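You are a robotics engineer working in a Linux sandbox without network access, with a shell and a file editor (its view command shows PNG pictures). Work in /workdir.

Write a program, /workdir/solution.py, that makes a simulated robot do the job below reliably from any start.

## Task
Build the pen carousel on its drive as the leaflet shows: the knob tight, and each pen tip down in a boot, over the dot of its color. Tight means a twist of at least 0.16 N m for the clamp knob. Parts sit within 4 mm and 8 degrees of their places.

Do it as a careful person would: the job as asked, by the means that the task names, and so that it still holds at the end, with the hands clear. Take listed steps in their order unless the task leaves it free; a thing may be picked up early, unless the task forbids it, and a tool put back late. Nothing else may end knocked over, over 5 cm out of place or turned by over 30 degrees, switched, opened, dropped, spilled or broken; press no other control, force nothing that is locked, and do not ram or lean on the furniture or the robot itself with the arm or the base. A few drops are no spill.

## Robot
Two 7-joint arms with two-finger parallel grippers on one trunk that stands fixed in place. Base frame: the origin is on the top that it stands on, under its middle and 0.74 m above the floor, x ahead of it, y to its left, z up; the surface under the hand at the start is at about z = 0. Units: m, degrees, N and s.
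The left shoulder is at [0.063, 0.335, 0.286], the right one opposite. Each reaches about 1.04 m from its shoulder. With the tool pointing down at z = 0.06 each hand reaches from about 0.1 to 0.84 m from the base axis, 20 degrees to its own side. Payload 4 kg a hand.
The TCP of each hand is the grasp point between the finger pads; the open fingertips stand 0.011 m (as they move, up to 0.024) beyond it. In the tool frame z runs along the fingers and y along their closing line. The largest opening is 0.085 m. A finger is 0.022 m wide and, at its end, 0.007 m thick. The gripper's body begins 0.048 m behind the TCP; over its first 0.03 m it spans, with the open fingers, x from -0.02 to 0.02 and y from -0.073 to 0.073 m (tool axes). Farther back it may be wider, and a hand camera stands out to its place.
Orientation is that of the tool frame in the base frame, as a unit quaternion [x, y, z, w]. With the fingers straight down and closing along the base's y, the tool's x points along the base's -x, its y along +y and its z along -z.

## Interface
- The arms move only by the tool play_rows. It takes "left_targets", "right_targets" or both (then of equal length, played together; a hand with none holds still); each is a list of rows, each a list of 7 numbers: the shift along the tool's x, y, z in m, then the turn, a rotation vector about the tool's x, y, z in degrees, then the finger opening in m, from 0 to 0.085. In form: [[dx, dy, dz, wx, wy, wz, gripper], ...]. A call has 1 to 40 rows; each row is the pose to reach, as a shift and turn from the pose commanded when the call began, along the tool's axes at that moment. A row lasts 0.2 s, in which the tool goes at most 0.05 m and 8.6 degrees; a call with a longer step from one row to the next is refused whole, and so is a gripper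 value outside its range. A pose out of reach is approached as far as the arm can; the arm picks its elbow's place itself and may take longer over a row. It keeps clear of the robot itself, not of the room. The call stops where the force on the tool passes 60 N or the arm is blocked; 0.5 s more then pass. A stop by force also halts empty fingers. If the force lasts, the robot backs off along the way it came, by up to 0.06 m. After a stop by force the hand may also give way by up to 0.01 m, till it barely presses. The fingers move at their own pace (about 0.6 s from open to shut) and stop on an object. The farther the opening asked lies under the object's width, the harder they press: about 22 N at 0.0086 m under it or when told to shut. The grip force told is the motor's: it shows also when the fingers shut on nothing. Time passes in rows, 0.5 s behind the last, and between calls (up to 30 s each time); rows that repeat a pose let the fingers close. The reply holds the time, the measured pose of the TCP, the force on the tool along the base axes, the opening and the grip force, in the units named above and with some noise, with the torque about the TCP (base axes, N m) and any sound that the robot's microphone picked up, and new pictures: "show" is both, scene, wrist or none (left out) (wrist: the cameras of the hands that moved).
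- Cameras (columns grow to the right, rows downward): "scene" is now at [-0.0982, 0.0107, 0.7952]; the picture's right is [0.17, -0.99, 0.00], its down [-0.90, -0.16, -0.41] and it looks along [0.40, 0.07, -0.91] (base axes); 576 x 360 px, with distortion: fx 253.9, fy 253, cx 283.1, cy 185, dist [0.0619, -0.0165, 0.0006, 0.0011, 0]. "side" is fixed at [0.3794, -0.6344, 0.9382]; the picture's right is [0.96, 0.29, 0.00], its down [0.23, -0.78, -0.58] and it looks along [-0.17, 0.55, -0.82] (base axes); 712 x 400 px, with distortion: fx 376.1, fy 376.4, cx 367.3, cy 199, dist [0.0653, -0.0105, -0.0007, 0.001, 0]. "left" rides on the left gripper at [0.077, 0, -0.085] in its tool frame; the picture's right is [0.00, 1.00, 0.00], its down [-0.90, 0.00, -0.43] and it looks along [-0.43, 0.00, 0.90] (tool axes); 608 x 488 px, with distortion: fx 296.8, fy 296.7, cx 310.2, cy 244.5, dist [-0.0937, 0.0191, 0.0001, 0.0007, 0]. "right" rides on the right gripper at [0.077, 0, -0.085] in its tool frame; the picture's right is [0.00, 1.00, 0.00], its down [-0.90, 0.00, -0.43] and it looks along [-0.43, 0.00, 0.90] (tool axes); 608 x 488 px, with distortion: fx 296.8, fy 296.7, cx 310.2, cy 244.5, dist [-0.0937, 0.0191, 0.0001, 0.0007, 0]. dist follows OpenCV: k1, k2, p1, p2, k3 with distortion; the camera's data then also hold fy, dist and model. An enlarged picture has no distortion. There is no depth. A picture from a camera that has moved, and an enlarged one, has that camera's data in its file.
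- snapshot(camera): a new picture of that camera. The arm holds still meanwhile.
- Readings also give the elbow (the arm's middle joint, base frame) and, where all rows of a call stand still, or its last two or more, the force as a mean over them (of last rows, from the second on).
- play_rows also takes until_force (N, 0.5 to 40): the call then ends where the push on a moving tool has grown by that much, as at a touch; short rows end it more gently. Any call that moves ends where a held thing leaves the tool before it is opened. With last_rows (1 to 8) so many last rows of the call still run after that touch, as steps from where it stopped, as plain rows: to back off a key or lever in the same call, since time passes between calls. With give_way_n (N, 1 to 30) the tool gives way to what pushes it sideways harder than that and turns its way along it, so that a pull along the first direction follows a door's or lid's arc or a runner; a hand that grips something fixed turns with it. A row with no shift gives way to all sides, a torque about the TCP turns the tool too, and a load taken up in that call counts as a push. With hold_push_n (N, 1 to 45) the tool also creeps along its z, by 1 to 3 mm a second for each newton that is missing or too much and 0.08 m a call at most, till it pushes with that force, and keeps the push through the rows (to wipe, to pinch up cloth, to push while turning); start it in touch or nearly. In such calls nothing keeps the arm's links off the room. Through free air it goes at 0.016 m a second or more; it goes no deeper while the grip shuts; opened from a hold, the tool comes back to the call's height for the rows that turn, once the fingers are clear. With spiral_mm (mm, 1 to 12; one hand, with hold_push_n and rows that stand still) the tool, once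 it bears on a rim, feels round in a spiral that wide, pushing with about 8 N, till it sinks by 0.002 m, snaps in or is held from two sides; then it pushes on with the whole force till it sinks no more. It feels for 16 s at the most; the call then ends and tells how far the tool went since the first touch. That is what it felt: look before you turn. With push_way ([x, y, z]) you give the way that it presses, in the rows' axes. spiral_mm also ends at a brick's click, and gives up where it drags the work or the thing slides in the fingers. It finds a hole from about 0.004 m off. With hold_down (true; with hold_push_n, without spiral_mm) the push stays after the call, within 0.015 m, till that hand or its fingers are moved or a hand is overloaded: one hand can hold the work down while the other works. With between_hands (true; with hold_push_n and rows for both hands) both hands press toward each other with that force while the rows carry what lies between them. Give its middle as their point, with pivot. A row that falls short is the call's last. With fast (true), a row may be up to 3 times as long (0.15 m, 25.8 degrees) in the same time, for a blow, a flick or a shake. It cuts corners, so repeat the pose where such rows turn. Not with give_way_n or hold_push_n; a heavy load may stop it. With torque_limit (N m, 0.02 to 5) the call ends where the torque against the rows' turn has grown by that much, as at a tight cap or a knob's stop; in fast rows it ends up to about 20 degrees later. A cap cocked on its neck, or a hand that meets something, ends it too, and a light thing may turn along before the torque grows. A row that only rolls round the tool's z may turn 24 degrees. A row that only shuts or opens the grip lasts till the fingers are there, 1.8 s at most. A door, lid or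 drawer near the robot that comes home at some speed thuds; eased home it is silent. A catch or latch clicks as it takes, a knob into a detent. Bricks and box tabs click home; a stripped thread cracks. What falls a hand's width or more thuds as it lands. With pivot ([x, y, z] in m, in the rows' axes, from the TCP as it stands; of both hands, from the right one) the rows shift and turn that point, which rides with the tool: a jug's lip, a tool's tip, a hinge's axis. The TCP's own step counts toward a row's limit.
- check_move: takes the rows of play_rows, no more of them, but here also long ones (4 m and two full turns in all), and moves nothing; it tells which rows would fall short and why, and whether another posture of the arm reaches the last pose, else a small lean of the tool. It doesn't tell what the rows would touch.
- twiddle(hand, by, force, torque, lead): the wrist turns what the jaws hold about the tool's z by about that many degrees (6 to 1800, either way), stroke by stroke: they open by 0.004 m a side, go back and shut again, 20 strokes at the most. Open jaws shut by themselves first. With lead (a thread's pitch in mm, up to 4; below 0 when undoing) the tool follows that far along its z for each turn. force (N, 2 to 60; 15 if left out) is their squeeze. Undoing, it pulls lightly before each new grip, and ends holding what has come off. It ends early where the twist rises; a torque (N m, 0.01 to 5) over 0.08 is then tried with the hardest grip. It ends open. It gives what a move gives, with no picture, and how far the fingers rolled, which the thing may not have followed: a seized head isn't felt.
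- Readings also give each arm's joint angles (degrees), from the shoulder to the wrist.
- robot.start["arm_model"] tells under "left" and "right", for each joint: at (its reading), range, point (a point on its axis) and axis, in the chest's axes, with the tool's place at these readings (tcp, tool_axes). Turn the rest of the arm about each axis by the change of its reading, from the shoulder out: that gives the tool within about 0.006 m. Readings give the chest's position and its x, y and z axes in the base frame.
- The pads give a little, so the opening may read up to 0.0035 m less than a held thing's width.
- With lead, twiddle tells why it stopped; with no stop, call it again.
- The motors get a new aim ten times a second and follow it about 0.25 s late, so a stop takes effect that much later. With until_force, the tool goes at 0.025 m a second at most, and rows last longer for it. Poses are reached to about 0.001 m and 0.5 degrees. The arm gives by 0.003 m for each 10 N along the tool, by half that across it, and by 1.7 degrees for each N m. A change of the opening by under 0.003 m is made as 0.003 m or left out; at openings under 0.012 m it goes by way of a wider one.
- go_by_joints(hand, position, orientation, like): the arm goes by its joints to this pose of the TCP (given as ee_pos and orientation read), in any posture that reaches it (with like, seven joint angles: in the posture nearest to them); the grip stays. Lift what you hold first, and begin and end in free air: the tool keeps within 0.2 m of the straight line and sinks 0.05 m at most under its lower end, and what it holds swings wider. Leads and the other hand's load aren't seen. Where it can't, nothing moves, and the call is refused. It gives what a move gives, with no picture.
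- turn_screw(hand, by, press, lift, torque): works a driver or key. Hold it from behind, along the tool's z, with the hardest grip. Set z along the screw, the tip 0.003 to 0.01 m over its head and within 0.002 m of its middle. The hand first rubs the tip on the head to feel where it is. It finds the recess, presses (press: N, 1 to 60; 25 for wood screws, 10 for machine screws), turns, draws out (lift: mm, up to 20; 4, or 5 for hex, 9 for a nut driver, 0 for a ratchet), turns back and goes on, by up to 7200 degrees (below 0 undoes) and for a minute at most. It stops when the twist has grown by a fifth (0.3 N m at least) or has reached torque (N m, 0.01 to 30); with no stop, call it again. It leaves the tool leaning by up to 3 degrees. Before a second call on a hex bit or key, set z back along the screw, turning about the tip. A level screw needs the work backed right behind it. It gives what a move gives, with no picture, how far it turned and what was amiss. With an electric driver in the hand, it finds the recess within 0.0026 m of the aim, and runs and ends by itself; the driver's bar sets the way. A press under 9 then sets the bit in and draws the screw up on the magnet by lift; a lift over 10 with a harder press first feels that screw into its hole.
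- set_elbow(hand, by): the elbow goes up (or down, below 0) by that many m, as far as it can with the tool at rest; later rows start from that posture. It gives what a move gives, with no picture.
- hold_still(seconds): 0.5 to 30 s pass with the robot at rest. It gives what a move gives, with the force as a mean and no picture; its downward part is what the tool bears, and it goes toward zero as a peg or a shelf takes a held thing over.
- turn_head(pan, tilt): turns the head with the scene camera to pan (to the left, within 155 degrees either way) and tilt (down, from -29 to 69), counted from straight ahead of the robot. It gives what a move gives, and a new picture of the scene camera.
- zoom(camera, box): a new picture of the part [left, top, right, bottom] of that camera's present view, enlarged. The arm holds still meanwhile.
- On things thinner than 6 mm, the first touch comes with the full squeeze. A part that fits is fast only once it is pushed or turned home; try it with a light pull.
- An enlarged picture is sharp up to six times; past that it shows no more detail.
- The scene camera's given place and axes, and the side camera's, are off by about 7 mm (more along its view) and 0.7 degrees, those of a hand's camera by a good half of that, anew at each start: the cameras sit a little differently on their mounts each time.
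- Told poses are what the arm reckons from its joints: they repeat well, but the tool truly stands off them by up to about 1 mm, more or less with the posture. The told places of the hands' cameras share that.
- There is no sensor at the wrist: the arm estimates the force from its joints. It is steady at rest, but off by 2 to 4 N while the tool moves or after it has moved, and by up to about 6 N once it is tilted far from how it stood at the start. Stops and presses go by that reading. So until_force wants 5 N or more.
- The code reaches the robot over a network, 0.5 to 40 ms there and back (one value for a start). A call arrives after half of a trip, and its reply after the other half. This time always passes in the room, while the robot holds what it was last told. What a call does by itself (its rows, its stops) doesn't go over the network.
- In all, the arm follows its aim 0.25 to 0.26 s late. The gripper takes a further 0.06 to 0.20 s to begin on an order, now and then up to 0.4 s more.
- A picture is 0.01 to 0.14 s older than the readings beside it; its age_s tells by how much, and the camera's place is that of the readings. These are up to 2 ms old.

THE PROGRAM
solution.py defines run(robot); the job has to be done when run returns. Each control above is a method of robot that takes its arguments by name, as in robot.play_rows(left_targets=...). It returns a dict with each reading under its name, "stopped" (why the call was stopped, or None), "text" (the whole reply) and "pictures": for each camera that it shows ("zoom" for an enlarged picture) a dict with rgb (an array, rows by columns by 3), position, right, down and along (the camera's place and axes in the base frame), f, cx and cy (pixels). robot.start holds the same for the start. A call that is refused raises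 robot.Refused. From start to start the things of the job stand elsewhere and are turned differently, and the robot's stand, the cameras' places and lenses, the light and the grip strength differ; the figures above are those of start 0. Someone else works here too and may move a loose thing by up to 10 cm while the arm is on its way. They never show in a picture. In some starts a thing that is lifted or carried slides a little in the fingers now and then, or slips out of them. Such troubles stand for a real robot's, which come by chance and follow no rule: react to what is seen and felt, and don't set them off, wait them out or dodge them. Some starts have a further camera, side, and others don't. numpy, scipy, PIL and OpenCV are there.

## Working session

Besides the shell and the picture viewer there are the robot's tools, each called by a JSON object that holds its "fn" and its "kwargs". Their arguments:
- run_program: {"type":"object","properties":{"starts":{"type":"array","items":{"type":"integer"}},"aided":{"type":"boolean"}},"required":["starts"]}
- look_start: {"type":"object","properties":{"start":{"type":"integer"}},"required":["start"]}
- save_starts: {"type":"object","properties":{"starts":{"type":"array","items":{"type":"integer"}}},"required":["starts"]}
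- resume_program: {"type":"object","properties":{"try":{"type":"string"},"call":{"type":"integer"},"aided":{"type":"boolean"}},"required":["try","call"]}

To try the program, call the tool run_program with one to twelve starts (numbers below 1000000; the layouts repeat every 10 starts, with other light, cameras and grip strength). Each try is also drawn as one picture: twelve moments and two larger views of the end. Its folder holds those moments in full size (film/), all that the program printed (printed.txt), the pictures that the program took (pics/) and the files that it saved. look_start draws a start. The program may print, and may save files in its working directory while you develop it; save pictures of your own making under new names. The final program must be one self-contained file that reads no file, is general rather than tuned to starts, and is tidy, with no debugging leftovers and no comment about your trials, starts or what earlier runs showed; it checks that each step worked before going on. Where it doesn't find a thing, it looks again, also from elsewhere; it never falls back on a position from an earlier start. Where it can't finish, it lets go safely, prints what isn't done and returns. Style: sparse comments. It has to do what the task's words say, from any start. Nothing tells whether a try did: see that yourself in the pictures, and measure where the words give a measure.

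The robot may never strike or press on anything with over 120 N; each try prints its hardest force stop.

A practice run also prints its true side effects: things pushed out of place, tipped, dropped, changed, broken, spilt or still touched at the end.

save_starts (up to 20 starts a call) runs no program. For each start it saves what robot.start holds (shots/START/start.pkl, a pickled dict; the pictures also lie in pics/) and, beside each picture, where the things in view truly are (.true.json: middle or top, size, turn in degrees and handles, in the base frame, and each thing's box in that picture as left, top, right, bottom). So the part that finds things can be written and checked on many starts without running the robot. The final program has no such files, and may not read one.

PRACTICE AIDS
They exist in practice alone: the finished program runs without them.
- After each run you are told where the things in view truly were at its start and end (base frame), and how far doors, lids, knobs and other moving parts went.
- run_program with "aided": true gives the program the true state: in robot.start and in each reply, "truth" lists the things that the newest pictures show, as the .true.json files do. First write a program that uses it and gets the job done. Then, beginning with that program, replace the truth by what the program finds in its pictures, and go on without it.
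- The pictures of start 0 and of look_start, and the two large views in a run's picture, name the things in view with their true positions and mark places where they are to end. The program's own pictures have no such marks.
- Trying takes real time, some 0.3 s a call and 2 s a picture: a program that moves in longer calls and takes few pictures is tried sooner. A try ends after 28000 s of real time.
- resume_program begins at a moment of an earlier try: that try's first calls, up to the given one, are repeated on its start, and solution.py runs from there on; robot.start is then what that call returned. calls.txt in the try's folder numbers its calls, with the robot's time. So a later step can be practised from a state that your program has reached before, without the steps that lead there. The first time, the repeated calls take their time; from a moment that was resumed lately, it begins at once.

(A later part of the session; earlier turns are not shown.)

```bash
cd /workdir && cat src/e_arm.py src/f_survey.py
```

```text
class Trouble(Exception):
    """A step that didn't work and has to be tried anew."""


class Arm:
    def __init__(self, robot, name, room):
        self.robot, self.name, self.room = robot, name, room
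        self.kinematics = Kinematics(robot.start["arm_model"][name], np.array(robot.start["chest position"]))
        self.shoulder = self.kinematics.shoulder
        self.side = np.sign(self.shoulder[1])
        self.other = self.load = self.palette = None
        self.mount, self.offset, self.failed, self.trail = np.zeros(6), np.zeros(3), [], deque(maxlen=16)
        self.read(robot.start)
        self.aim, self.at_rest = (self.p, self.axes), self.bulk()
        self.opening = min(self.width, 0.085)

    def read(self, reply):
        self.p = reply[self.name + "_ee_pos"] - self.offset
        self.axes = Rotation.from_quat(reply[self.name + "_orientation"]).as_matrix()
        self.q = np.array(reply[self.name + "_joint angles"], float)
        self.trail.append(self.q)
        self.width, self.squeeze = reply[self.name + "_width"], reply[self.name + "_finger_force"]
        self.force = np.array(reply[self.name + "_ft_force"], float)
        self.stopped = reply.get("stopped")
        if self.stopped:
            self.aim = self.p, self.axes
        return reply

    def link_balls(self, q):
        """The forearm's balls, then the upper arm's."""
        elbow, wrist, _, _ = self.kinematics.forward(q)
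        points = [wrist + t * (elbow - wrist) for t in (0, 0.25, 0.5, 0.75, 1)]
        points += [elbow + t * (self.shoulder - elbow) for t in (0.25, 0.5, 0.75)]
        radii = np.broadcast_to([0.065, 0.055, 0.055, 0.055, 0.07, 0.06, 0.06, 0.06], wrist.shape[:-1] + (8,))
        return np.concatenate([np.stack(points, -2), radii[..., None]], -1)

    def bulk(self):
        hand = np.vstack([hand_balls(0.085)[-13:], [0, 0, 0, 0.06]])
        return np.vstack([self.link_balls(self.q), posed(hand, self.p, self.axes)])

    def arm_gaps(self, q):
        """Distance of the links and the gripper's body from the room and from the other arm at rest."""
        rest = self.other.at_rest
        _, _, p, axes = self.kinematics.forward(q)
        links = self.link_balls(q)
        balls = np.concatenate([links, posed(np.vstack([hand_balls(0.04)[-7:], [0, 0, -0.03, 0.07]]), p, axes)], -2)
        between = np.linalg.norm(balls[..., None, :3] - rest[:, :3], axis=-1) - balls[..., 3:] - rest[:, 3]
        return np.concatenate([self.room.gaps(links[..., :6, :]), between.min(-1) - 0.01, links[..., :1, 2] - 0.09], -1)

    def posture(self, p, axes):
        """For each path (poses along the last axis) the best joint angles, and a merit that is below 0 if none will do."""
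        swivels = np.array([0.0, -20, 20, -40, 40, -60, 60]).reshape((-1,) + (1,) * (p.ndim - 1))
        q, room = self.kinematics.inverse(p + 0 * swivels[..., None], axes, swivels)
        ease = ((room - [8, 6, 8, 1, 8, 5, 10]) / [20, 15, 20, 6, 20, 10, 25]).min(-1)
        ease = np.minimum(ease, np.minimum(np.abs(q[..., 5]) - 4, q[..., 3] - 25) / 12)
        merit = np.where(np.abs(np.diff(q, axis=-2, prepend=q[..., :1, :])).max(-1) < 40, np.minimum(ease, 1), -1).min(-1)
        able = merit > 0
        merit[able] = np.minimum(merit[able], self.arm_gaps(q[able]).min((-1, -2)) / 0.03)
        merit = np.where(merit > 0, merit * (1 - np.abs(swivels[..., 0]) / 200), -1)
        best = merit.argmax(0)[None]
        return np.take_along_axis(q, best[..., None, None], 0)[0], merit.max(0)

    def all_gaps(self, q):
        _, _, p, axes = self.kinematics.forward(q)
        balls = hand_balls(max(self.width, self.opening))
        balls = posed(balls if self.load is None else np.vstack([balls, self.load.balls()]), p, axes)
        return np.hstack([np.minimum(self.room.gaps(balls), balls[..., 2] - balls[..., 3]), self.arm_gaps(q)])

    def passable(self, start, end, margin):
        """Whether turning all joints evenly from start to end is free, and tame enough for go_by_joints."""
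        q = np.linspace(start, end, int(np.abs(end - start).max() / 3) + 8)
        p = self.kinematics.forward(q)[2]
        way = p[-1] - p[0]
        along = np.clip((p - p[0]) @ way / (way @ way + 1e-9), 0, 1)
        astray = np.linalg.norm(p - p[0] - along[:, None] * way, axis=1).max()
        if astray > 0.17 or p[:, 2].min() < min(p[0, 2], p[-1, 2]) - 0.035:
            return False
        gaps = self.all_gaps(q)
        at_ends = np.minimum(gaps[0], gaps[-1])
        return bool((gaps >= np.minimum(at_ends - 0.3 * np.abs(at_ends) - 0.001, margin)).all())

    def waypoints(self, goal):
        """Postures over both ends, between them, and in the open in front of the shoulder."""
        _, _, ends, frames = self.kinematics.forward(np.array([self.q, goal]))
        turn = Rotation.from_matrix(frames[0].T @ frames[1]).as_rotvec()
        poses = [(ends[0] + t * (ends[1] - ends[0]) + rise * UP, frames[0] @ Rotation.from_rotvec(t * turn).as_matrix())
                 for t in (0, 0.25, 0.5, 0.75, 1) for rise in (0.06, 0.15)]
        poses += [(at_height(self.shoulder, 0.3) + 0.33 * heading(way), tool_axes(way + spin))
                  for way in self.side * np.array([-60, -30, 0]) for spin in range(-150, 151, 50)]
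        q, merit = self.posture(*(np.array(column)[:, None] for column in zip(*poses)))
        return q[merit > 0, 0]

    def detours(self, goal, count):
        """Postures strewn round the direct way."""
        chance = np.random.default_rng(0)
        along = np.clip(chance.uniform(-0.2, 1.2, (count, 1)), 0, 1)
        q = self.q + along * (goal - self.q) + chance.normal(0, 15, (count, 7))
        low, high = self.kinematics.range.T
        return q[((q > low + 5) & (q < high - 5)).all(1) & (self.kinematics.forward(q)[3][:, 2, 2] < -0.3)]

    def travel(self, p, axes, goal):
        """Goes by the joints to a pose with the posture goal, over waypoints where needed; False if there is no way."""
        for strewn, margin in ((0, 0.02), (400, 0.02), (400, 0.007)):
            stops = np.vstack([self.waypoints(goal), self.trail, self.detours(goal, strewn)])
            stops = stops[self.all_gaps(stops).min(1) > 0.6 * margin][:120]
            if self.follow_route(np.vstack([self.q, goal, stops]), (p, axes), margin):
                return True
        return False

    def follow_route(self, nodes, end, margin):
        """Takes the shortest free route from the first posture to the second; False if there is none."""
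        cost = np.abs(nodes[:, None] - nodes).max(-1) + 25
        here, checked = 0, set()
        while here != 1:
            route = [here]
            following = dijkstra(cost, indices=1, directed=False, return_predecessors=True)[1]
            while route[-1] != 1:
                route.append(following[route[-1]])
                if route[-1] < 0:
                    return False
            legs = [leg for leg in zip(route, route[1:]) if leg not in checked]
            barred = next((leg for leg in legs if not self.passable(*nodes[list(leg)], margin)), None)
            checked.update(legs[:legs.index(barred)] if barred else legs)
            if not barred:
                pose = end if route[1] == 1 else self.kinematics.forward(nodes[route[1]])[2:]
                if self.swing(*pose, nodes[route[1]]):
                    here = route[1]
                    continue
                barred = here, route[1]
            cost[barred] = cost[barred[::-1]] = 0
        return True

    def swing(self, p, axes, like):
        self.aim, before = (p, axes), self.aim
        try:
            self.read(self.robot.go_by_joints(hand=self.name, position=(p + self.offset).tolist(), like=like.tolist(),
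                                              orientation=Rotation.from_matrix(axes).as_quat().tolist()))
        except self.robot.Refused:
            self.aim = before
            return False
        if self.stopped:
            raise Trouble(self.stopped)
        return True

    def go_to(self, p, axes, bonus=0.0):
        """Travels to the handiest of these poses; False if none can be reached."""
        p = np.broadcast_to(p, axes.shape[:-1])
        q, merit = self.posture(p[:, None], axes[:, None])
        free = (merit > 0) & (self.room.gaps(posed(hand_balls(self.opening), p, axes)).min(-1) > 0.01)
        order = np.argsort(np.abs(q[:, 0] - self.q).max(-1) / 300 - merit - bonus)
        return any(self.travel(p[i], axes[i], q[i, 0]) for i in order[free[order]][:3])

    def reach(self, plan, shift, posture):
        """Travels to a plan's pose, shifted."""
        if not self.travel(plan.p + shift, plan.axes, posture):
            self.shun(plan)
            raise Trouble("the %s arm has no free way" % self.name)

    def move(self, p, axes=None, step=0.045, opening=None, **options):
        """A straight move; returns why it stopped, or None."""
        start, frame = self.aim
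        axes = frame if axes is None else axes
        self.opening = self.opening if opening is None else opening
        whole = np.r_[frame.T @ (p - start), Rotation.from_matrix(frame.T @ axes).as_rotvec(degrees=True)]
        count = math.ceil(max(np.linalg.norm(whole[:3]) / step, np.linalg.norm(whole[3:]) / 8, 1))
        rows = [[*(whole * k).tolist(), float(self.opening)] for k in np.linspace(0, 1, min(count, 40) + 1)[1:]]
        self.aim = np.array(p), axes
        self.read(self.robot.play_rows(**{self.name + "_targets": rows}, **options))
        return self.stopped

    def lower(self, p):
        """Feels its way down to p; gives how far above it the tool ended."""
        self.move(p, step=0.005, until_force=10)
        return self.p[2] - p[2]

    def shun(self, plan):
        self.failed.append(plan.q[1])

    def check_load(self):
        if self.stopped or self.squeeze < 2:
            raise Trouble(self.stopped or "the %s slipped out" % self.load.kind)

    def grip(self, opening):
        return self.move(self.aim[0], opening=opening)

    def zoom(self, box):
        picture = self.robot.zoom(camera=self.name, box=[int(round(v)) for v in box])["pictures"]["zoom"]
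        view = View(picture, self.offset, self.mount, posed(hand_balls(self.width), self.p, self.axes))
        if self.palette:
            self.palette.read(view)
        return view

    def look(self, target, radius):
        """An enlarged picture of a ball of that radius."""
        lens = self.robot.start["pictures"][self.name]
        size = np.array(lens["rgb"].shape[1::-1])
        sight = LENS_AXES @ (self.axes.T @ (target - self.p) - LENS) - self.mount[:3]
        ahead = max(sight[2], 0.03)
        middle = np.array([lens["cx"], lens["cy"]]) + lens["f"] * sight[:2] / ahead
        half = size / size[1] * np.clip(lens["f"] * radius / ahead, size[1] / 12, size[1] / 2)
        middle = np.clip(middle, half, size - half)
        return self.zoom([*(middle - half), *(middle + half)])


RACK_TOP, RACK_HALF, WOOD = 0.034, (0.0897, 0.0422), np.array([0.66, -0.75, 0, 0])


def find_rack(views):
    """The wooden rack as a block, or None."""
    points = GRID + RACK_TOP * UP
    shown = sum(view.at(np.ones_like(view.wood), points) for view in views)
    wood = (sum(view.at(view.wood, points) for view in views) / np.maximum(shown, 1)).astype(np.float32)
    offsets, best = patch(0, 0.12, CELL), (0.5, None)
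    for yaw in range(0, 180, 5):
        beyond = outside(block((0, 0), 0, 0, RACK_HALF, yaw), offsets)
        inner, outer = beyond <= 0, (beyond > 0.004) & (beyond < 0.02)
        score = cv2.filter2D(wood, -1, (inner / inner.sum() - 2 * outer / outer.sum()).astype(np.float32))
        if score.max() > best[0]:
            best = score.max(), (points[np.unravel_index(score.argmax(), score.shape)], rot("z", yaw))
    if best[1] is None:
        return None
    centre, frame = best[1]
    corners = np.array([[1, 1, 0], [-1, 1, 0], [-1, -1, 0], [1, -1, 0], [1, 1, 0]]) * [*RACK_HALF, 0] @ frame.T + centre
    border = np.vstack([np.linspace(a, b, 42)[1:-1] for a, b in zip(corners, corners[1:])])
    ways = np.repeat(unit(np.diff(corners, axis=0)), 40, 0)
    view = min(views, key=lambda v: np.abs(v.pixel(border) - np.array(v.rgb.shape[1::-1]) / 2).max() + 1000 * apart(v.place, centre))
    p, axes, _ = fit_edges([(view, view.cover())], lambda _, p, axes: (p + border @ axes.T, ways @ axes.T), np.eye(3)[:2], [UP],
                           centre, (0.006, 0.004, 0.002))
    return block(p + axes @ centre, RACK_TOP, 0, RACK_HALF, bearing((axes @ frame)[:, 0]))


def tabs(centre, way, reach):
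    """The low tabs, with their screws, that hold a fixture down."""
    places = [at_height(centre, 0) + side * reach * heading(way) for side in (-1, 1)]
    return [b for p in places for b in (block(p, 0.003, 0, (0.011, 0.011), way), block(p, 0.006, 0.0045))]


def hull(prism):
    return np.vstack([rim(prism, z) for z in np.linspace(0, min(prism[6], 0.3), 4)])


class Lookout:
    """Keeps the room's account up to date from the hands' cameras."""

    def __init__(self, robot):
        self.robot, self.room = robot, Room()
        self.arms = left, right = [Arm(robot, name, self.room) for name in ("left", "right")]
        left.other, right.other = right, left
        mast_and_back = block((-0.3, 0), 0.9, 0.05, (0.3, 0))
        self.room.posts = [block(arm.shoulder, 0.33, 0.048) for arm in self.arms] + [mast_and_back]
        self.drive = self.flats = None
        self.busy, self.vain_searches = left, 0

    def park(self, arm):
        place = np.array([0.36, 0.33 if arm.side > 0 else -0.45, 0.4])
        if np.linalg.norm(arm.p - place) > 0.01:
            if not arm.go_to(place, tool_axes([0])):
                raise Trouble("the %s arm can't get out of the way" % arm.name)
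            arm.at_rest = arm.bulk()

    def use(self, arm):
        self.busy = arm.other
        self.park(arm.other)
        self.busy = arm

    def sweep(self, arm, shift):
        """Pictures of the arm's half of the table."""
        self.use(arm)
        views = []
        for turn, y in enumerate((0.32, 0.08) if arm.side > 0 else (-0.42, -0.15)):
            for x, tilt in ((0.43, 0), (0.29, 0), (0.17, 10))[::1 - 2 * turn]:
                if arm.go_to([x + shift, y - shift * arm.side, 0.34], tool_axes([0], tilt)):
                    views.append(arm.zoom([124, 0, 484, 290]))
        return views

    def survey(self):
        views = []
        for arm in self.arms[::-1]:
            for shift in (0, 0.04, -0.04):
                own = self.sweep(arm, shift)
                if self.learn_drive(arm, own):
                    break
            else:
                raise Trouble("the drive's dots don't show")
            views += own
        self.map_room(views)

    def learn_drive(self, arm, views):
        """Looks at the drive from three sides; False if it doesn't show well."""
        score, rough = max((spot_drive(view) for view in views), key=lambda spot: spot[0], default=(0, None))
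        rough = rough if self.drive is None else self.drive
        if score < 0.35 and self.drive is None:
            return False
        self.room.to_unknown = np.maximum(self.room.to_unknown, 0.21 - np.linalg.norm(GRID[..., :2] - rough[:2], axis=-1))
        self.room.fixtures = [block(rough, 0.105, 0.02)]
        close = []
        for spin, z in ((-100, 0.16), (0, 0.19), (100, 0.17)):
            frames = tool_axes(bearing(rough[:3] - arm.shoulder) + spin * arm.side + np.array([-10, 10]))
            if arm.go_to(at_height(rough, z) - 0.03 * frames[..., 0], frames):
                close.append(arm.look(rough[:3], 0.1))
        return self.adjust(arm, views, close, rough)

    def adjust(self, arm, views, close, rough):
        """Sets the arm's camera mount and colours, and its offset from the arm that saw the drive first."""
        drive, mount, dots, error = calibrate(views + close, rough)
        print("cal", arm.name, drive, mount, len(dots), round(error, 2))  # DEV
        if len(dots) < 18 or error > 0.6 or len({dot[0] for dot in dots}) < 8:
            return False
        self.drive = drive if self.drive is None else self.drive
        arm.mount, arm.offset, arm.palette = mount, drive[:3] - self.drive[:3], Palette(views, dots)
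        arm.p = arm.p - arm.offset
        for view in views:
            view.place = view.place - arm.offset
            arm.palette.read(view)
        return True

    def map_room(self, views):
        """Enters the fixtures, the free ground and the parts."""
        room, drive = self.room, self.drive
        round_plate = at_height(drive, 0) + 0.09 * heading(drive[3] + 45 * np.arange(8) + np.array([[-4], [0], [4]]))
        bare = np.max([view.at(view.mat, round_plate) for view in views], 0).sum(0)
        self.flats = drive[3] + 45 * np.argmax(bare[:4] + bare[4:])
        room.fixtures = [block(drive, DRIVE_TOP, 0.005, (0.0735, 0.0735), self.flats),
                         block(drive, 0.09, 0, (0.006, 0.006), self.flats), block(drive, 0.102, 0.003)]
        room.fixtures += tabs(drive, self.flats + 90, 0.0895)
        room.rack = find_rack(views)
        if room.rack:
            room.fixtures += [room.rack] + tabs(room.rack, room.rack[2], 0.1005)
        found = pick_out([part for view in views for part in self.candidates(view)])
        free = sum(view.at(view.mat, GRID) > 0.6 for view in views) > 0
        for prism in room.fixtures + [b for part in found if part.score > 0.72 for b in part.blocks()]:
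            free |= outside(prism, GRID) < 0.02
        free = ndimage.binary_opening(free, iterations=2)
        room.wall = max(0.5, float(np.median(np.where(free, GRID[..., 1], 0).max(1)[100:150])) - 0.02)
        free |= GRID[..., 0] < 0.12
        labels, _ = ndimage.label(~free)
        free |= np.bincount(labels.ravel())[labels] * CELL ** 2 < 0.003
        room.to_unknown, room.unknown_top = ndimage.distance_transform_edt(free) * CELL, 0.3
        self.take_stock(found)

    def sight(self, view, skip=None):
        """A view with its cover by all known things but one."""
        solids = [hull(prism) for prism in self.room.posts]
        solids += [rim(b, z) for b in self.room.fixtures for z in np.arange(b[6], min(b[6], 0.025) - 1e-6, -0.004)]
        return view, view.cover(solids + [s for part in self.room.parts if part is not skip for s in part.solids()])

    def detect(self, sight, kinds=SHAPES):
        return detect(*sight, self.room.posts + [b for b in self.room.fixtures if b[6] > 0.02], kinds)

    def candidates(self, view):
        sight = self.sight(view)
        parts = [refine([sight], part) for part in self.detect(sight)]
        for part in parts:
            part.score = (part.score + part.support) / 2 + 0.01 * math.log(view.focal / view.depth(part.p) / 1000)
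            if part.kind == "pen":
                part.unlike = unlike_dots([sight], part)
        return parts

    def take_stock(self, found):
        """Keeps the likeliest of these parts, as many as the kit has, and gives each pen its dot."""
        found = sorted((part for part in found if part.score > 0.55 and self.room.free_radius(part.middle) > 0.008),
                       key=lambda part: -part.score)
        for kind in TINTS:
            self.room.parts += [part for part in found if part.kind == kind][:8 if kind == "boot" else 1]
        pens = [part for part in found if part.kind == "pen"]
        cost = np.reshape([np.minimum(pen.unlike, 1.5) - 3 * pen.score for pen in pens], (-1, 8))
        for i, dot in zip(*linear_sum_assignment(cost)):
            if pens[i].unlike[dot] < 1.2:
                pens[i].dot = int(dot)
                self.room.parts.append(pens[i])

    def track(self, views, part):
        """Corrects a loose part's place from close views; False if it doesn't lie there like that."""
        sights, stands = [self.sight(view, part) for view in views], abs(part.axes[2, 2]) > 0.9
        found = refine(sights, part)
        first = found.support  # DEV
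        if found.support < 0.8:
            starts = [part, part.flipped()] if part.kind == "pen" and not stands else [part]
            guesses = [start.moved(0.005 * way, np.eye(3)) for start in starts for way in ROUND[::8]]
            found = max([found] + [refine(sights, guess) for guess in guesses], key=lambda fit: fit.support)
        turned = found.axes[:, 2] @ part.axes[:, 2] < 0
        print("   track", part.kind, (found.middle - part.middle) * 1000, "%.2f" % first, round(found.support, 2), "flipped" * bool(turned), "open %.2f" % openness(sights, found) * (part.kind == "boot"))  # DEV
        if found.support < (0.8 if turned else 0.6) or apart(found.middle, part.middle) > 0.009:
            return False
        if part.kind == "boot" and stands and openness(sights, found) < 0:
            return False
        part.p, part.axes = found.p, found.axes
        return True

    def check_colour(self, sights, pen):
        """Trades the pen's dot with another loose pen's if it clearly has that one's colour."""
        unlike = unlike_dots(sights, pen)
        others = [part for part in self.room.parts if part.kind == "pen" and not part.fitted]
        like = min(others, key=lambda other: unlike[other.dot])
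        print("   colour", pen.dot, unlike.round(2))  # DEV
        if unlike[like.dot] < unlike[pen.dot] - 0.25:
            pen.dot, like.dot = like.dot, pen.dot
            raise Trouble("the pen has another colour than it seemed")

    def likeness(self, view, part):
        """How far each pixel has the part's colour, where no known thing of that colour explains it."""
        room, dots = self.room, tint_of(chroma(60 * view.dots), view.dots.mean(1))
        own, *tints = [dots[p.dot] if p.kind == "pen" else TINTS[p.kind] for p in [part] + room.parts]
        things = [(tint, other.solids()) for tint, other in zip(tints, room.parts)]
        things += [(tint, [place + DOT_RADIUS * ROUND]) for tint, place in zip(dots, dot_places(self.drive))]
        things += [(TINTS["guide"], [hull(prism) for prism in room.fixtures if prism is not room.rack])]
        things += [(tint, [hull(room.rack)]) for tint in (TINTS["knob"], WOOD) if room.rack]
        known = view.cover([hull(prism) for prism in room.posts] + [s for tint, solids in things if tint @ own > 0.6 for s in solids])
        known = ndimage.maximum_filter(known, int(view.focal / 100) | 3) > -1
        return np.where(known, UNSURE, ndimage.binary_fill_holes((view.tint @ own > 0.75) & ~known)).astype(np.float32)

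    def spots(self, views, part):
        """Where the views show unexplained patches of the part's colour and size."""
        spots = []
        for view in views:
            patches = cv2.morphologyEx((self.likeness(view, part) > 0.5).astype(np.uint8), cv2.MORPH_OPEN, np.ones((4, 4)))
            _, _, sizes, middles = cv2.connectedComponentsWithStats(patches)
            for area, spot in zip(sizes[1:, cv2.CC_STAT_AREA], view.ground(middles[1:], 0.01)):
                share = area * (view.depth(spot) / view.focal / part.radius) ** 2 / math.pi
                spots += [spot] if 0.25 < share < 5 and self.room.free_radius(spot) > 0.004 else []
        return spots

    def overview(self, place):
        for arm in (self.busy, self.busy.other):
            self.use(arm)
            frames = tool_axes(bearing(place - arm.shoulder) + np.arange(-135, 136, 45))
            if arm.go_to(at_height(place, 0.28), frames):
                return [arm.zoom([124, 0, 484, 290])]
        return []

    def circle(self, spot):
        """Close views of a spot from three sides, or from two if no more can be reached."""
        frames = tool_axes(np.arange(0, 360, 20)[:, None], np.array([15, 0, -20, -45])).reshape(-1, 3, 3)
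        places = spot - 0.16 * frames[..., 2]
        rays = unit(places + frames @ LENS - spot)
        lines = spot + rays[:, None] * np.linspace(0.02, 0.2, 10)[:, None]
        barred = (self.room.gaps(np.dstack([lines, 0 * lines[..., 0]])) <= 0).mean(1)
        novelty, views = np.minimum(0.4 + np.linalg.norm(rays[:, :2], axis=1), 0.9), []
        for arm in (self.busy, self.busy.other):
            self.use(arm)
            while len(views) < 3:
                new = novelty > 0.35
                if not arm.go_to(places[new], frames[new], 3 * (novelty - barred)[new]):
                    break
                views.append(arm.look(spot, 0.075))
                novelty = np.minimum(novelty, np.linalg.norm(rays - unit(views[-1].place - spot), axis=1))
            if len(views) > 1:
                return views
        return []

    def hunt(self, part, spot):
        """Enters the part if it lies near the spot, in whatever way."""
        sights = [self.sight(view) for view in self.circle(spot)]
        print("hunt", part.kind, part.dot, spot, len(sights))  # DEV
        guesses = [guess for sight in sights[:2] for guess in self.detect(sight, [part.kind])]
        found = sights and locate(sights, [self.likeness(view, part) for view, _ in sights], part, spot, guesses)
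        if found:
            found.dot = part.dot
            self.room.parts.append(found)
        return bool(found)

    def find(self, kind, dot, place):
        """Looks for a missing part round a place, on the drive and all over the mat; False if it shows nowhere."""
        part, tried = Part(kind, place, np.eye(3), dot), []
        shift = (0.0, 0.04, -0.04)[self.vain_searches % 3]
        for arm in (None, self.busy, self.busy.other):
            spots = self.spots(self.sweep(arm, shift) if arm else self.overview(place), part)
            spots = sorted(spots, key=lambda spot: apart(spot, place))
            on_drive = [at_height(self.drive, 0.04)] * (apart(place, self.drive) < 0.15)
            for spot in spots[:3] + on_drive + spots[3:8] * bool(arm):
                if all(apart(spot, other) > 0.025 for other in tried):
                    tried.append(spot)
                    if self.hunt(part, spot):
                        return True
        self.vain_searches += 1
        return False
```

```bash
cd /workdir && cat src/g_plan.py t3.py devlog.py
```

```text
Seat = namedtuple("Seat", "kind dot")
Plan = namedtuple("Plan", "cost arm part p axes q width opening")
# A part's width where it is held, the fingertips' height on it, its seat's height, and from how high it may fall in.
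Fit = namedtuple("Fit", "width hold seat fall")
FITS = {"wheel": Fit(0.028, 0.011, 0.029, 0.003), "boot": Fit(0.016, 0.011, 0.0335, 0.0022),
        "sleeve": Fit(0.025, 0.006, 0.053, 0.025), "guide": Fit(0.028, 0.009, 0.07, 0.003),
        "knob": Fit(0.0292, 0.013, 0.0975, 0.0025), "pen": Fit(0.012, 0.044, 0.042, 0.014)}
# Lean toward the cap, the fingertips' distance from the nib, width and drawback for a lying pen.
PEN_HOLDS = [(57, 0.0405, 0.012, 0), (45, 0.0435, 0.012, 0.1), (35, 0.047, 0.012, 0.4), (20, 0.048, 0.012, 0.2),
             (0, 0.0485, 0.012, 0.2), (0, 0.021, 0.012, 0.1), (-20, 0.0215, 0.012, 0.1), (-40, 0.024, 0.012, 0.2),
             (-57, 0.028, 0.012, 0.3), (0, COLLAR, 0.0164, 0), (25, COLLAR, 0.0164, 0.1), (-25, COLLAR, 0.0164, 0.1),
             (0, 0.058, 0.012, 0.8), (0, 0.011, 0.012, 0.8), (-30, 0.014, 0.012, 0.8), (0, 0.0, 0.006, 2.0)]
BACK_OFF, CARRY, HOVER = 0.085, 0.07, 0.125


def tip_height(tilt):
    """The middle of the fingertips over the ground, with their lower corner just clear of it."""
    return 0.0015 + 0.011 * math.sin(math.radians(abs(tilt)))


def standing_holds(part):
    fit, inverted = FITS[part.kind], part.axes[2, 2] < 0
    stand = part.flipped() if inverted else part
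    leans = [(-45, 0), (45, 0)] if inverted else [(tilt, 0) for tilt in (0, -15, 15, -30, 30)]
    for tilt, aside in leans + [(0, -0.005), (0, 0.005)]:
        tip = stand.along(max(part.height / 2 if inverted and tilt else fit.hold, tip_height(tilt)))
        for axes in stand.axes @ tool_axes(np.arange(0, 360, 15), tilt):
            yield tip + aside * axes[:, 0], axes, fit.width, abs(tilt) / 25 + abs(aside) * (700 if inverted else 200)


def lying_holds(part):
    fit, way = FITS[part.kind], bearing(part.axes[:, 2])
    lowest = max(np.vstack(part.solids())[:, 2].min(), 0)
    options = PEN_HOLDS if part.kind == "pen" else [(lean, 0.62 * part.height, fit.width, drawback) for lean, drawback in
                                                    ((45, 0), (35, 0.2), (55, 0.2), (20, 2), (0, 2), (-30, 2.2))]
    for lean, distance, width, drawback in options:
        on_axis = part.along(distance)
        ground = max(lowest, on_axis[2] - part.radius - 0.003)
        heights = [(ground + max(tip_height(lean), part.radius - 0.007), 0)] + [(on_axis[2] - 0.002, 1)] * (lean == 0)
        for z, risk in heights:
            yield at_height(on_axis, z), tool_axes(way + 180, -lean), width, drawback + risk
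            yield at_height(on_axis, z), tool_axes(way, lean), width, drawback + risk + 0.2
    # Along the axis: a pen by the rim of its collar with the fingertips on its barrel, the others by their ends.
    depths, width = ([-0.0056], 0.003) if part.kind == "pen" else ([0.003, -0.002], part.height)
    for axes in tool_axes(way + np.array([[-90], [90]]), np.arange(-45, 46, 15)).reshape(-1, 3, 3):
        for depth, aside in itertools.product(depths, (0, -0.005, 0.005)):
            tip = part.middle + depth * axes[:, 2] + aside * axes[:, 0]
            yield tip, axes, width, (1.6 if part.kind == "pen" else 3) + abs(axes[2, 0]) + 60 * (abs(aside) - depth)


def holds(part):
    """Ways to take a resting part: the middle of the fingertips, tool axes, width and drawback."""
    return list(standing_holds(part) if abs(part.axes[2, 2]) > 0.77 else lying_holds(part))


class Planner(Lookout):
    """Chooses arms, grips and postures."""

    def carrier(self):
        """The wheel or guide that went onto the spindle last."""
        return next((part for part in self.room.parts[::-1] if part.fitted and part.large), None)

    def seated(self, seat, spin=0.0, rise=0.0):
        carrier = self.carrier()
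        centre = carrier.p if carrier else self.drive[:3]
        if seat.dot is not None:
            play = wrap(bearing(carrier.axes[:, 0]) - self.flats, 45)
            centre = centre + 0.042 * heading(self.drive[3] + play + 45 * seat.dot)
        return Part(seat.kind, at_height(centre, FITS[seat.kind].seat + rise), rot("z", self.flats + spin), seat.dot)

    def rate(self, arm, p, axes, opening, rise, skip=None):
        """The cost of working at each of these poses, and the postures backed off from it, at it and risen."""
        back = p - BACK_OFF * axes[..., 2]
        path = np.stack([back, p, p + rise * UP, (back + p + 0.035 * UP) / 2], 1)
        balls = posed(hand_balls(opening), path[:, [0, 1, 3]], axes[:, None])
        gap = self.room.gaps(balls, skip).min((1, 2))
        lowest = (balls[:, 1, :, 2] - balls[:, 1, :, 3] * np.where(balls[:, 1, :, 3] > 0.01, 1.2, 0.7)).min(1)
        cost, q = np.full(len(p), np.inf), np.zeros((len(p), 3, 7))
        free = np.flatnonzero((gap > 0.001) & (lowest > 0))
        if len(free):
            q[free], merit = arm.posture(path[free, :3], axes[free, None])
            cramped = 2.5 * np.maximum(1 - gap[free] / 0.008, 0) ** 2 + 0.3 * np.maximum(1 - gap[free] / 0.02, 0)
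            across = 4 * np.maximum(-arm.side * p[free, 1] - 0.12, 0)
            shunned = sum(np.abs(q[free, 1] - failed).max(1) < 25 for failed in arm.failed)
            cost[free] = np.where(merit > 0, cramped + across + shunned + 1.5 * (1 - merit) ** 2, np.inf)
        return cost, q

    def grips(self, part, arms):
        """Plans to take a part, the cheapest first."""
        options, plans = holds(part), []
        for width in {option[2] for option in options}:
            tips, axes, _, drawback = map(np.array, zip(*(option for option in options if option[2] == width)))
            p = tips - fingertip(width) * axes[..., 2]
            for arm in arms:
                for room, risk in ((0.012, 0), (0.007, 0.25), (0.004, 0.7)):
                    cost, q = self.rate(arm, p, axes, width + room, CARRY, part)
                    cost += drawback + risk + np.abs(q[:, 0] - arm.q).max(1) / 200 + 0.2 * (arm is not self.busy)
                    plans += [Plan(cost[i], arm, part, p[i], axes[i], q[i], width, width + room)
                              for i in np.flatnonzero(np.isfinite(cost))]
        return sorted(plans, key=lambda plan: plan.cost)

    def placing(self, arm, load, seat, width, q_now, skip=None):
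        """The cheapest plan to seat a part that lies like load in the tool frame, or None."""
        targets = [self.seated(seat, spin, min(FITS[seat.kind].fall / 4, 0.003))
                   for spin in np.arange(0, 360, 90 if load.large else 15)]
        axes = np.array([target.axes @ load.axes.T for target in targets])
        if axes[0, 2, 2] > -0.5 or abs(axes[0, 2, 1]) > 0.3:
            return None
        p = targets[0].p - axes @ load.p
        cost, q = self.rate(arm, p, axes, width + 0.005, HOVER - targets[0].p[2], skip)
        cost += np.abs(q[:, 2] - q_now).max(1) / 200
        i = cost.argmin()
        return Plan(cost[i], arm, targets[i], p[i], axes[i], q[i], width, width + 0.005) if np.isfinite(cost[i]) else None

    def plan_grip(self, part, seat, arms, detour=4.0):
        """The best grip, counting the way into the seat or else a detour by the mat; None if there is none."""
        best = None
        for plan in self.grips(part, arms):
            if best and plan.cost > best.cost - 0.2:
                break
            onward = seat and self.placing(plan.arm, part.within(plan.p, plan.axes), seat, plan.width, plan.q[2], part)
            cost = plan.cost + (onward.cost if onward else detour * bool(seat))
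            if not best or cost < best.cost:
                best = plan._replace(cost=cost)
        return best

    def laying(self, arm, load, seat, width):
        """A plan to put the load on a free spot of the mat, so that it can be taken well from there; or None."""
        tilts = np.arange(-60, 61)
        rise = (tool_axes(0, tilts) @ load.axes[:, 2])[:, 2]
        stands = load.kind != "pen" and rise.max() > 0.99
        frames = tool_axes(np.arange(0, 360, 30), tilts[rise.argmax() if stands else (np.abs(rise) + np.abs(tilts) / 300).argmin()])
        hand = hand_balls(width + 0.008)
        height = max(0.0007 - (np.vstack(load.solids()) @ frames[0, 2]).min(), (1.25 * hand[:, 3] - hand[:, :3] @ frames[0, 2]).max())
        spots = patch(np.array([0.33, 0, 0.02]), 0.48, 0.03).reshape(-1, 3)
        spots = spots[np.abs(spots[:, 0] - 0.33) < 0.2]
        room = self.room.gaps(np.column_stack([spots, np.zeros(len(spots)) + 0.05])) + 0.05
        effort = np.linalg.norm(spots - arm.p, axis=1) / 2 + np.abs(np.linalg.norm(spots - arm.shoulder, axis=1) - 0.48) - 8 * room
        plans = []
        for count, spot in enumerate(spots[np.argsort(effort + 9 * (room < 0.04))[:60:2]]):
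            if count > 5 and len(plans) > 12:
                break
            p = (spot - frames @ load.middle) * [1, 1, 0] + height * UP
            cost, q = self.rate(arm, p, frames, width + 0.008, CARRY)
            cost += np.abs(q[:, 2] - arm.q).max(1) / 200
            plans += [Plan(cost[i], arm, load.moved(p[i], frames[i]), p[i], frames[i], q[i], width, width + 0.008)
                      for i in np.flatnonzero(np.isfinite(cost))]
        best = None
        for plan in sorted(plans, key=lambda plan: plan.cost)[:30 if seat and not stands else 1]:
            again = seat and self.plan_grip(plan.part, seat, self.arms)
            cost = plan.cost + (again.cost if again else 12)
            best = plan._replace(cost=cost) if not best or cost < best.cost else best
            if cost < 3.5:
                break
        return best
def run(robot):
    import traceback
    robot = Spy(robot); job = Builder(robot)
    try: job.build()
    except Exception as e:
        print('END', repr(e), [(f.name, f.lineno) for f in traceback.extract_tb(e.__traceback__)])
    finally: dump()


# ---- development only
import pickle, time as _time
np.set_printoptions(precision=4, suppress=True, linewidth=200)
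LOG = []
class Spy:
    def __init__(s, robot):
        s.r = robot; s.Refused = robot.Refused; s.start = dict(robot.start); s.n = 0; s.t = s.start.get('clock', 0); s.last = s.start
        if 'arm_model' not in s.start or 'left' not in s.start.get('pictures', {}) or 'right' not in s.start.get('pictures', {}):
            z = pickle.load(open('/workdir/shots/0/start.pkl', 'rb'))
            s.start['arm_model'] = z['arm_model']; s.start['pictures'] = z['pictures']
        SPY.append(s); s.f = open('trace.txt', 'w'); s.truth = s.start.get('truth')
    def say(s, *a):
        _print(*a, file=s.f); s.f.flush()
    def __getattr__(s, name):
        def call(**kw):
            try: o = getattr(s.r, name)(**kw)
            except s.Refused as e:
                s.say('   REFUSED', name, {k: np.round(v, 3) for k, v in kw.items() if k in ('position', 'like')}, e); raise
            s.n += 1
            h = kw.get('hand') or kw.get('camera') or ('left' if 'left_targets' in kw else 'right')
            if o.get('truth'): s.truth = o['truth']
            if name in ('zoom', 'snapshot'):
                pic = dict(o['pictures'].get('zoom') or o['pictures'][h])
                pic['rgb'] = cv2.imencode('.png', pic['rgb'])[1]
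                LOG.append(dict(n=s.n, hand=h, pic=pic, truth=o.get('truth'), read={k[len(h) + 1:]: v for k, v in s.last.items() if k.startswith(h)}))
                s.say(s.n, name, h[0], kw.get('box'), '#', len(LOG) - 1)
            else:
                s.last = o; dt = o['clock'] - s.t; s.t = o['clock']
                opt = {k: v for k, v in kw.items() if k not in ('hand', 'left_targets', 'right_targets', 'position', 'orientation', 'like')}
                rows = kw.get(h + '_targets')
                s.say(s.n, name[:4], h[0], '%.0f+%.1f' % (s.t, dt), np.array(o[h + '_ee_pos']), 'q', np.round(o[h + '_joint angles']).astype(int), 'F', o[h + '_ft_force'], 'w', o[h + '_width'], o[h + '_finger_force'],
                      (len(rows), np.round(np.array(rows[-1])[[0, 1, 2, 6]] * 1000, 1).tolist()) if rows else '', opt or '', o['stopped'] or '',
                      *[l for l in o['text'].split('\n') if l and not l.startswith(('clock', 'left_', 'right_', 'chest', 'head', 'stopped')) and 'joints allow' not in l])
            return o
        return call
_print = print
def print(*a):
    if not SPY or str(a[0]).startswith(('TROUBLE', 'Not', 'END', 'Done')): _print(*(([SPY[0].n] if SPY else []) + [str(x).split(';')[0].replace('the held thing left the tool','slip') for x in a if x != 'TROUBLE']))
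    if SPY: SPY[0].say('##', *a)
SPY = []
def dump(): pickle.dump(LOG, open('log.pkl', 'wb'))
```

```bash
cd /workdir && cat src/h_job.py
```

```text
# The pens of the leaflet's last two steps, as their dots' colours relative to the mat.
PEN_STEPS = [{"orange": (2.9, 0.93, 0.14), "purple": (0.8, 0.21, 1.66), "blue": (0.11, 0.5, 2.0), "green": (0.17, 1.16, 0.4)},
             {"yellow": (3.3, 2.6, 0.48), "brown": (0.74, 0.3, 0.14), "red": (2.1, 0.24, 0.22), "black": (0.17, 0.2, 0.24)}]
KNOB_DOWN, KNOB_TORQUE = 0.09, 0.3


class Builder(Planner):
    def __init__(self, robot):
        super().__init__(robot)
        self.steps = [[Seat("wheel", None)], [Seat("boot", dot) for dot in range(8)]]
        self.steps += [[Seat(kind, None)] for kind in ("sleeve", "guide", "knob")]
        self.names, self.lost, self.tight = {}, [], False

    def add_pen_steps(self):
        names = [name for step in PEN_STEPS for name in step]
        colours = [colour for step in PEN_STEPS for colour in step.values()]
        dots = linear_sum_assignment([mismatch(colour, self.busy.palette.dots) for colour in colours])[1]
        pens = [Seat("pen", int(dot)) for dot in dots]
        self.names = {seat: name + " pen" for seat, name in zip(pens, names)}
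        self.steps += [pens[:4], pens[4:]]

    def name(self, thing):
        return self.names.get((thing.kind, thing.dot), thing.kind)

    def loose(self):
        return [part for part in self.room.parts if not part.fitted]

    def empty(self, seats):
        filled = [(part.kind, part.dot) for part in self.room.parts if part.fitted]
        return [seat for seat in seats if seat not in filled]

    def matching(self, seat):
        return [part for part in self.loose() if part.kind == seat.kind and (part.kind != "pen" or part.dot == seat.dot)]

    def sits(self, part, seat):
        seated = self.seated(seat)
        off = part.along(part.height) - seated.along(part.height)
        return math.hypot(*off[:2]) < 0.003 and abs(off[2]) < 0.002 and part.axes[2, 2] > 0.992

    def lose(self, part):
        self.room.parts.remove(part)
        self.lost.append((part.kind, part.dot, part.middle))

    def choose(self, seats):
        """A plan, and its seat if any: first for what has fallen onto the drive, else for the handiest part."""
        pairs = [(part, seat) for seat in (seats[:1] if seats[0].kind == "boot" else seats) for part in self.matching(seat)]
        strays = [part for part in self.loose() if apart(part.middle, self.drive) < 0.07]
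        if strays:
            pairs = [(part, dict(pairs).get(part) if len(strays) == 1 else None) for part in strays]
        if not pairs:
            self.lost.append((*seats[0], self.drive[:3]))
            raise Trouble("the %s isn't in sight" % self.name(seats[0]))
        plans = []
        for part, seat in sorted(pairs, key=lambda pair: -pair[0].p[1] * self.busy.side):
            plan = self.plan_grip(part, seat, self.arms)
            plans += [(plan, seat)] if plan else []
            if plan and plan.cost < 2.5:
                break
        if plans:
            return min(plans, key=lambda pair: pair[0].cost)
        return self.plan_room(pairs[0][0], seats[0].kind if strays else None), None

    def plan_room(self, stuck, kind):
        """A plan to take away a neighbour of a part, loose or of that kind."""
        for part in sorted(self.room.parts, key=lambda part: apart(part.middle, stuck.middle)):
            if 0 < apart(part.middle, stuck.middle) < 0.07 and (not part.fitted or part.kind == kind):
                plan = self.plan_grip(part, None, self.arms)
                if plan:
                    return plan
        self.lose(stuck)
        raise Trouble("the fingers have no room at the " + self.name(stuck))

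    def come_near(self, plan):
        """Goes to where the grip begins; gives the view from there, after one from above if that one is flat."""
        arm, middle, views = plan.arm, plan.part.middle, []
        back, radius = -BACK_OFF * plan.axes[:, 2], 0.07 if plan.part.large else 0.05
        self.use(arm)
        if unit(plan.p + back + plan.axes @ LENS - middle)[2] < 0.7:
            frames = tool_axes(bearing(plan.axes[:, 0]) + np.arange(-90, 91, 30), -15)
            views += [arm.look(middle, radius)] if arm.go_to(middle - 0.14 * frames[..., 2], frames) else []
        arm.reach(plan, back, plan.q[0])
        return views + [arm.look(middle, radius)]

    def approach(self, plan, seat):
        """Goes near the part and looks at it; gives the plan for the part as it lies now."""
        part = plan.part
        for _ in range(4):
            arm, views = plan.arm, self.come_near(plan)
            if not self.track(views, part):
                self.lose(part)
                raise Trouble("the %s isn't where it was" % self.name(part))
            if part.kind == "pen" and not part.fitted:
                self.check_colour([self.sight(views[0], part)], part)
            for other in self.loose():
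                if other is not part and apart(other.middle, part.middle) < 0.04:
                    self.track(views, other)
            plan = self.plan_grip(part, seat, [arm]) or self.plan_grip(part, seat, [arm.other])
            if not plan:
                break
            if plan.arm is arm and np.abs(plan.q[0] - arm.q).max() < 12:
                return plan
        raise Trouble("there is no good grip on the " + self.name(part))

    def way_out(self, part):
        """The level shift that draws a part out from under the rack."""
        rack, points = self.room.rack, np.vstack(part.solids())
        if not rack or part.middle[2] > RACK_TOP or outside(rack, points).min() > 0:
            return np.zeros(3)
        centre, way = at_height(rack, 0), heading(rack[2] + 90)
        way = way * np.sign((part.middle - centre) @ way)
        return way * min(RACK_HALF[1] + 0.004 - ((points - centre) @ way).min(), 0.05)

    def take(self, plan):
        arm, part = plan.arm, plan.part
        print("take", part.kind, part.dot, arm.name, "cost %.1f" % plan.cost, part.middle, plan.width, plan.opening, round(math.degrees(math.asin(plan.axes[2, 0]))))  # DEV
        arm.move(plan.p + 0.035 * UP, plan.axes, opening=plan.opening)
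        if arm.stopped or arm.lower(plan.p) > 0.0025:
            arm.shun(plan)
            raise Trouble("the fingers met something at the " + self.name(part))
        arm.grip(max(plan.width - 0.008, 0))
        if arm.stopped or arm.squeeze < 2 or not arm.opening + 0.0015 < arm.width < plan.width + 0.006:
            arm.shun(plan)
            raise Trouble("the fingers didn't get the " + self.name(part))
        self.room.parts.remove(part)
        arm.load = part.within(arm.p, arm.axes)
        arm.load.fitted = False
        if abs(arm.load.axes[1, 2]) < 0.5:
            arm.load.p[1] -= arm.load.along(FITS[part.kind].hold)[1]
        out = self.way_out(part)
        for shift, step in [(out + 0.002 * UP, 0.008)] * bool(out.any()) + [(out + CARRY * UP, 0.015)]:
            arm.move(plan.p + shift, step=step)
            arm.check_load()

    def look_at_load(self, arm):
        """Corrects how the load sits in the fingers; False if it has slid too far to tell."""
        part = arm.load.moved(arm.p, arm.axes)
        if part.kind == "boot":
            part.shape = part.shape * [1, 1, 1, 0.88, 1, 0.88]
        view = arm.look(part.middle, 0.06 if part.large else 0.035)
        sights, ray, closing = [(view, view.cover())], unit(part.middle - view.place), arm.axes[:, 1]
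        across = np.cross(closing, ray)
        turns = [part.axes[:, 2]] * part.large + [ray] * (part.kind == "pen")
        found = fit_part(sights, part, [closing, across], turns)
        pitched = fit_part(sights, found, [closing, across], [closing] + turns, reaches=(0.002, 0.001, 0.0007, 0.0005))
        print("   load", part.kind, arm.axes.T @ (found.middle - part.middle) * 1000, "%.2f" % found.support, Rotation.from_matrix(part.axes @ pitched.axes.T).as_rotvec(degrees=True) @ arm.axes, "%.2f" % pitched.support)  # DEV
        if part.kind == "pen":
            whole = fit_part(sights, pitched, np.eye(3), [closing, ray], reaches=(0.001, 0.0007, 0.0005, 0.0005))
            print("      pen", arm.axes.T @ (whole.middle - part.middle) * 1000, Rotation.from_matrix(part.axes @ whole.axes.T).as_rotvec(degrees=True) @ arm.axes, "%.2f" % whole.support)  # DEV
            found = whole if whole.support > 0.78 else found
            steady = found.support > 0.5
        else:
            slid = (found.middle - part.middle) @ across
            steady = found.support > 0.3 and abs(slid) < 0.0015 and pitched.axes[:, 2] @ part.axes[:, 2] > 0.992
            found.p -= slid * across
        if steady:
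            arm.load = Part(part.kind, found.p, found.axes, part.dot).within(arm.p, arm.axes)
        return steady

    def look_at_carrier(self, arm):
        """Corrects the pose of the wheel or guide, which have some play on the spindle."""
        carrier = self.carrier()
        if carrier:
            view, centred = arm.look(carrier.middle, 0.065), Part(carrier.kind, at_height(self.drive, carrier.p[2]), carrier.axes)
            found = fit_part([self.sight(view, carrier)], centred, view.across(carrier.middle), [UP], reaches=(0.0025, 0.001, 0.0007))
            play = wrap(bearing(found.axes[:, 0]) - self.flats, 45)
            print("   carrier", (found.p - centred.p) * 1000, "%.1f %.2f" % (play, found.support))  # DEV
            if found.support > 0.5 and apart(found.p, self.drive) < 0.0025 and abs(play) < 4:
                carrier.p, carrier.axes = at_height(found.p, carrier.p[2]), found.axes

    def deliver(self, arm, seat, width):
        """Puts the load into its seat; False if it doesn't go in as it is held."""
        plan, misses = self.placing(arm, arm.load, seat, width, arm.q), 0
        for attempt in range(5):
            if not plan or misses > 1:
                break
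            if attempt == 0 or np.abs(plan.q[2] - arm.q).max() > 12:
                arm.reach(plan, (HOVER - plan.part.p[2]) * UP, plan.q[2])
            if not self.look_at_load(arm):
                break
            self.look_at_carrier(arm)
            plan = self.placing(arm, arm.load, seat, width, arm.q)
            if not plan or np.abs(plan.q[2] - arm.q).max() > 12:
                continue
            above = plan.p + (HOVER - plan.part.p[2]) * UP
            arm.move(above, plan.axes)
            arm.check_load()
            fall = arm.lower(plan.p) + plan.part.p[2] - FITS[seat.kind].seat
            print("   seat", seat, "fall %.1f" % (fall * 1000), "cost %.1f" % plan.cost, (arm.p - plan.p) * 1000)  # DEV
            if arm.squeeze < 2:
                raise Trouble("the %s slipped out" % self.name(seat))
            if fall < FITS[seat.kind].fall:
                self.release(plan)
                self.confirm(arm, plan.part)
                return True
            misses += 1
            arm.move(above, step=0.015)
            arm.check_load()
        return False

    def release(self, plan):
        arm = plan.arm
        arm.grip(plan.opening)
        arm.load = None
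        self.room.parts.append(plan.part)
        arm.move(arm.aim[0] + 0.035 * UP, step=0.015)
        arm.move(plan.p - BACK_OFF * plan.axes[:, 2])

    def confirm(self, arm, part):
        """Counts a part that was just let go as fitted, if it shows in its seat."""
        part.p[2] = FITS[part.kind].seat
        view = arm.look(part.middle, 0.07 if part.large else 0.035)
        found = fit_part([self.sight(view, part)], part, view.across(part.middle), [UP] * part.large, reaches=(0.003, 0.0015, 0.0007))
        print("   confirm", part.kind, (found.middle - part.middle) * 1000, round(found.support, 2))  # DEV
        if found.support < 0.55 or np.linalg.norm(found.middle - part.middle) > 0.002:
            self.lose(part)
            raise Trouble("the %s doesn't seem to sit right" % self.name(part))
        part.p, part.axes, part.fitted = at_height(found.p, part.p[2]), found.axes, True

    def review(self, kind):
        """Looks at the carousel from all sides; False if a part of that kind doesn't sit in its seat."""
        views, good = self.circle(at_height(self.drive, 0.05)), True
        for part in [part for part in self.room.parts if part.kind == kind and part.fitted]:
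            found = fit_part([self.sight(view, part) for view in views], part, np.eye(3))
            print("   review", kind, part.dot, (found.middle - self.seated(Seat(kind, part.dot)).middle) * 1000, round(found.support, 2))  # DEV
            if found.support < 0.5 or not self.sits(found, Seat(kind, part.dot)):
                self.lose(part)
                good = False
        return good

    def set_down(self, arm, seat):
        plan = self.laying(arm, arm.load, seat, arm.width)
        if not plan:
            raise Trouble("there is no free spot for the " + self.name(arm.load))
        print("lay", plan.part.middle, "cost %.1f" % plan.cost)  # DEV
        arm.reach(plan, CARRY * UP, plan.q[2])
        arm.lower(plan.p)
        self.release(plan)
        plan.part.p[2] -= np.vstack(plan.part.solids())[:, 2].min()

    def tighten(self):
        """Screws the knob down, with the arm whose elbow has room to swing."""
        arm, knob = self.arms[1], next(part for part in self.room.parts if part.kind == "knob")
        self.use(arm)
        p = knob.along(0.011 + fingertip(0.03))
        arm.grip(0.042)
        if not arm.go_to(p + 0.04 * UP, tool_axes(bearing(p - arm.shoulder) + np.array([30, 60]))):
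            raise Trouble("the knob is out of reach")
        if arm.lower(p) > 0.002:
            raise Trouble("the fingers met something at the knob")
        rises = 0
        for _ in range(8):
            arm.read(self.robot.twiddle(hand=arm.name, by=900, force=15, torque=KNOB_TORQUE, lead=1))
            arm.aim = arm.p, arm.axes
            rises = rises + 1 if "rose to the torque" in (arm.stopped or "") else 0
            if rises == 2:
                break
        arm.move(arm.p + 0.05 * UP, opening=0.042)
        knob.p[2] = KNOB_DOWN
        found = fit_part([self.sight(view, knob) for view in self.circle(at_height(self.drive, 0.08))], knob, np.eye(3))
        print("   knob", found.p, round(found.support, 2), rises)  # DEV
        self.tight = rises == 2 and found.support > 0.45 and abs(found.p[2] - KNOB_DOWN) < 0.002
        if not self.tight:
            knob.p[2] = (KNOB_DOWN + FITS["knob"].seat) / 2
            raise Trouble("the knob isn't down and tight")

    def free_hand(self):
        """After a setback: lifts the hand clear, and puts down what it still holds."""
        arm = self.busy
        if arm.load is None or arm.squeeze < 2 or arm.width < 0.001:
            if arm.load is not None:
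                self.lost.append((arm.load.kind, arm.load.dot, arm.load.moved(arm.p, arm.axes).middle))
            arm.load = None
            if arm.squeeze > 1 or arm.opening < 0.012:
                arm.grip(arm.width + 0.006)
        if arm.p[2] < 0.15:
            arm.move(at_height(arm.p, 0.16), step=0.02)
        if arm.load is not None:
            arm.check_load()
            self.set_down(arm, None)

    def advance(self, step):
        """One try to get on with a step; True once it is done and checked."""
        while self.lost:
            self.find(*self.lost[0])
            del self.lost[0]
        for seat in self.empty(step):
            for part in self.matching(seat):
                if self.sits(part, seat):
                    part.fitted, part.dot = True, seat.dot
        if self.empty(step):
            plan, seat = self.choose(self.empty(step))
            plan = self.approach(plan, seat)
            self.take(plan)
            if not (seat and self.deliver(plan.arm, seat, plan.width)):
                self.set_down(plan.arm, seat)
            return False
        if step[0].kind == "knob":
            self.tighten()
        return len(step) == 1 or self.review(step[0].kind)

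    def carry_out(self, step):
        trouble = None
        for _ in range(14 + 6 * len(step)):
            if trouble and self.vain_searches > 6:
                break
            try:
                if trouble:
                    self.free_hand()
                trouble = None
                if self.advance(step):
                    return
            except Trouble as setback:
                print("TROUBLE", setback)  # DEV
                trouble = setback
        raise trouble or Trouble("the %s doesn't go in" % step[0].kind)

    def build(self):
        for arm in self.arms:
            self.park(arm)
        self.survey()
        self.add_pen_steps()
        for step in self.steps:
            lacking = [seat for i, seat in enumerate(step) if len(self.matching(seat)) <= i * (seat.kind == "boot")]
            self.lost += [(*seat, self.drive[:3]) for seat in lacking]
        for step in self.steps[:-1] + [self.steps[-2] + self.steps[-1]]:
            self.carry_out(step)
        self.park(self.busy)
```

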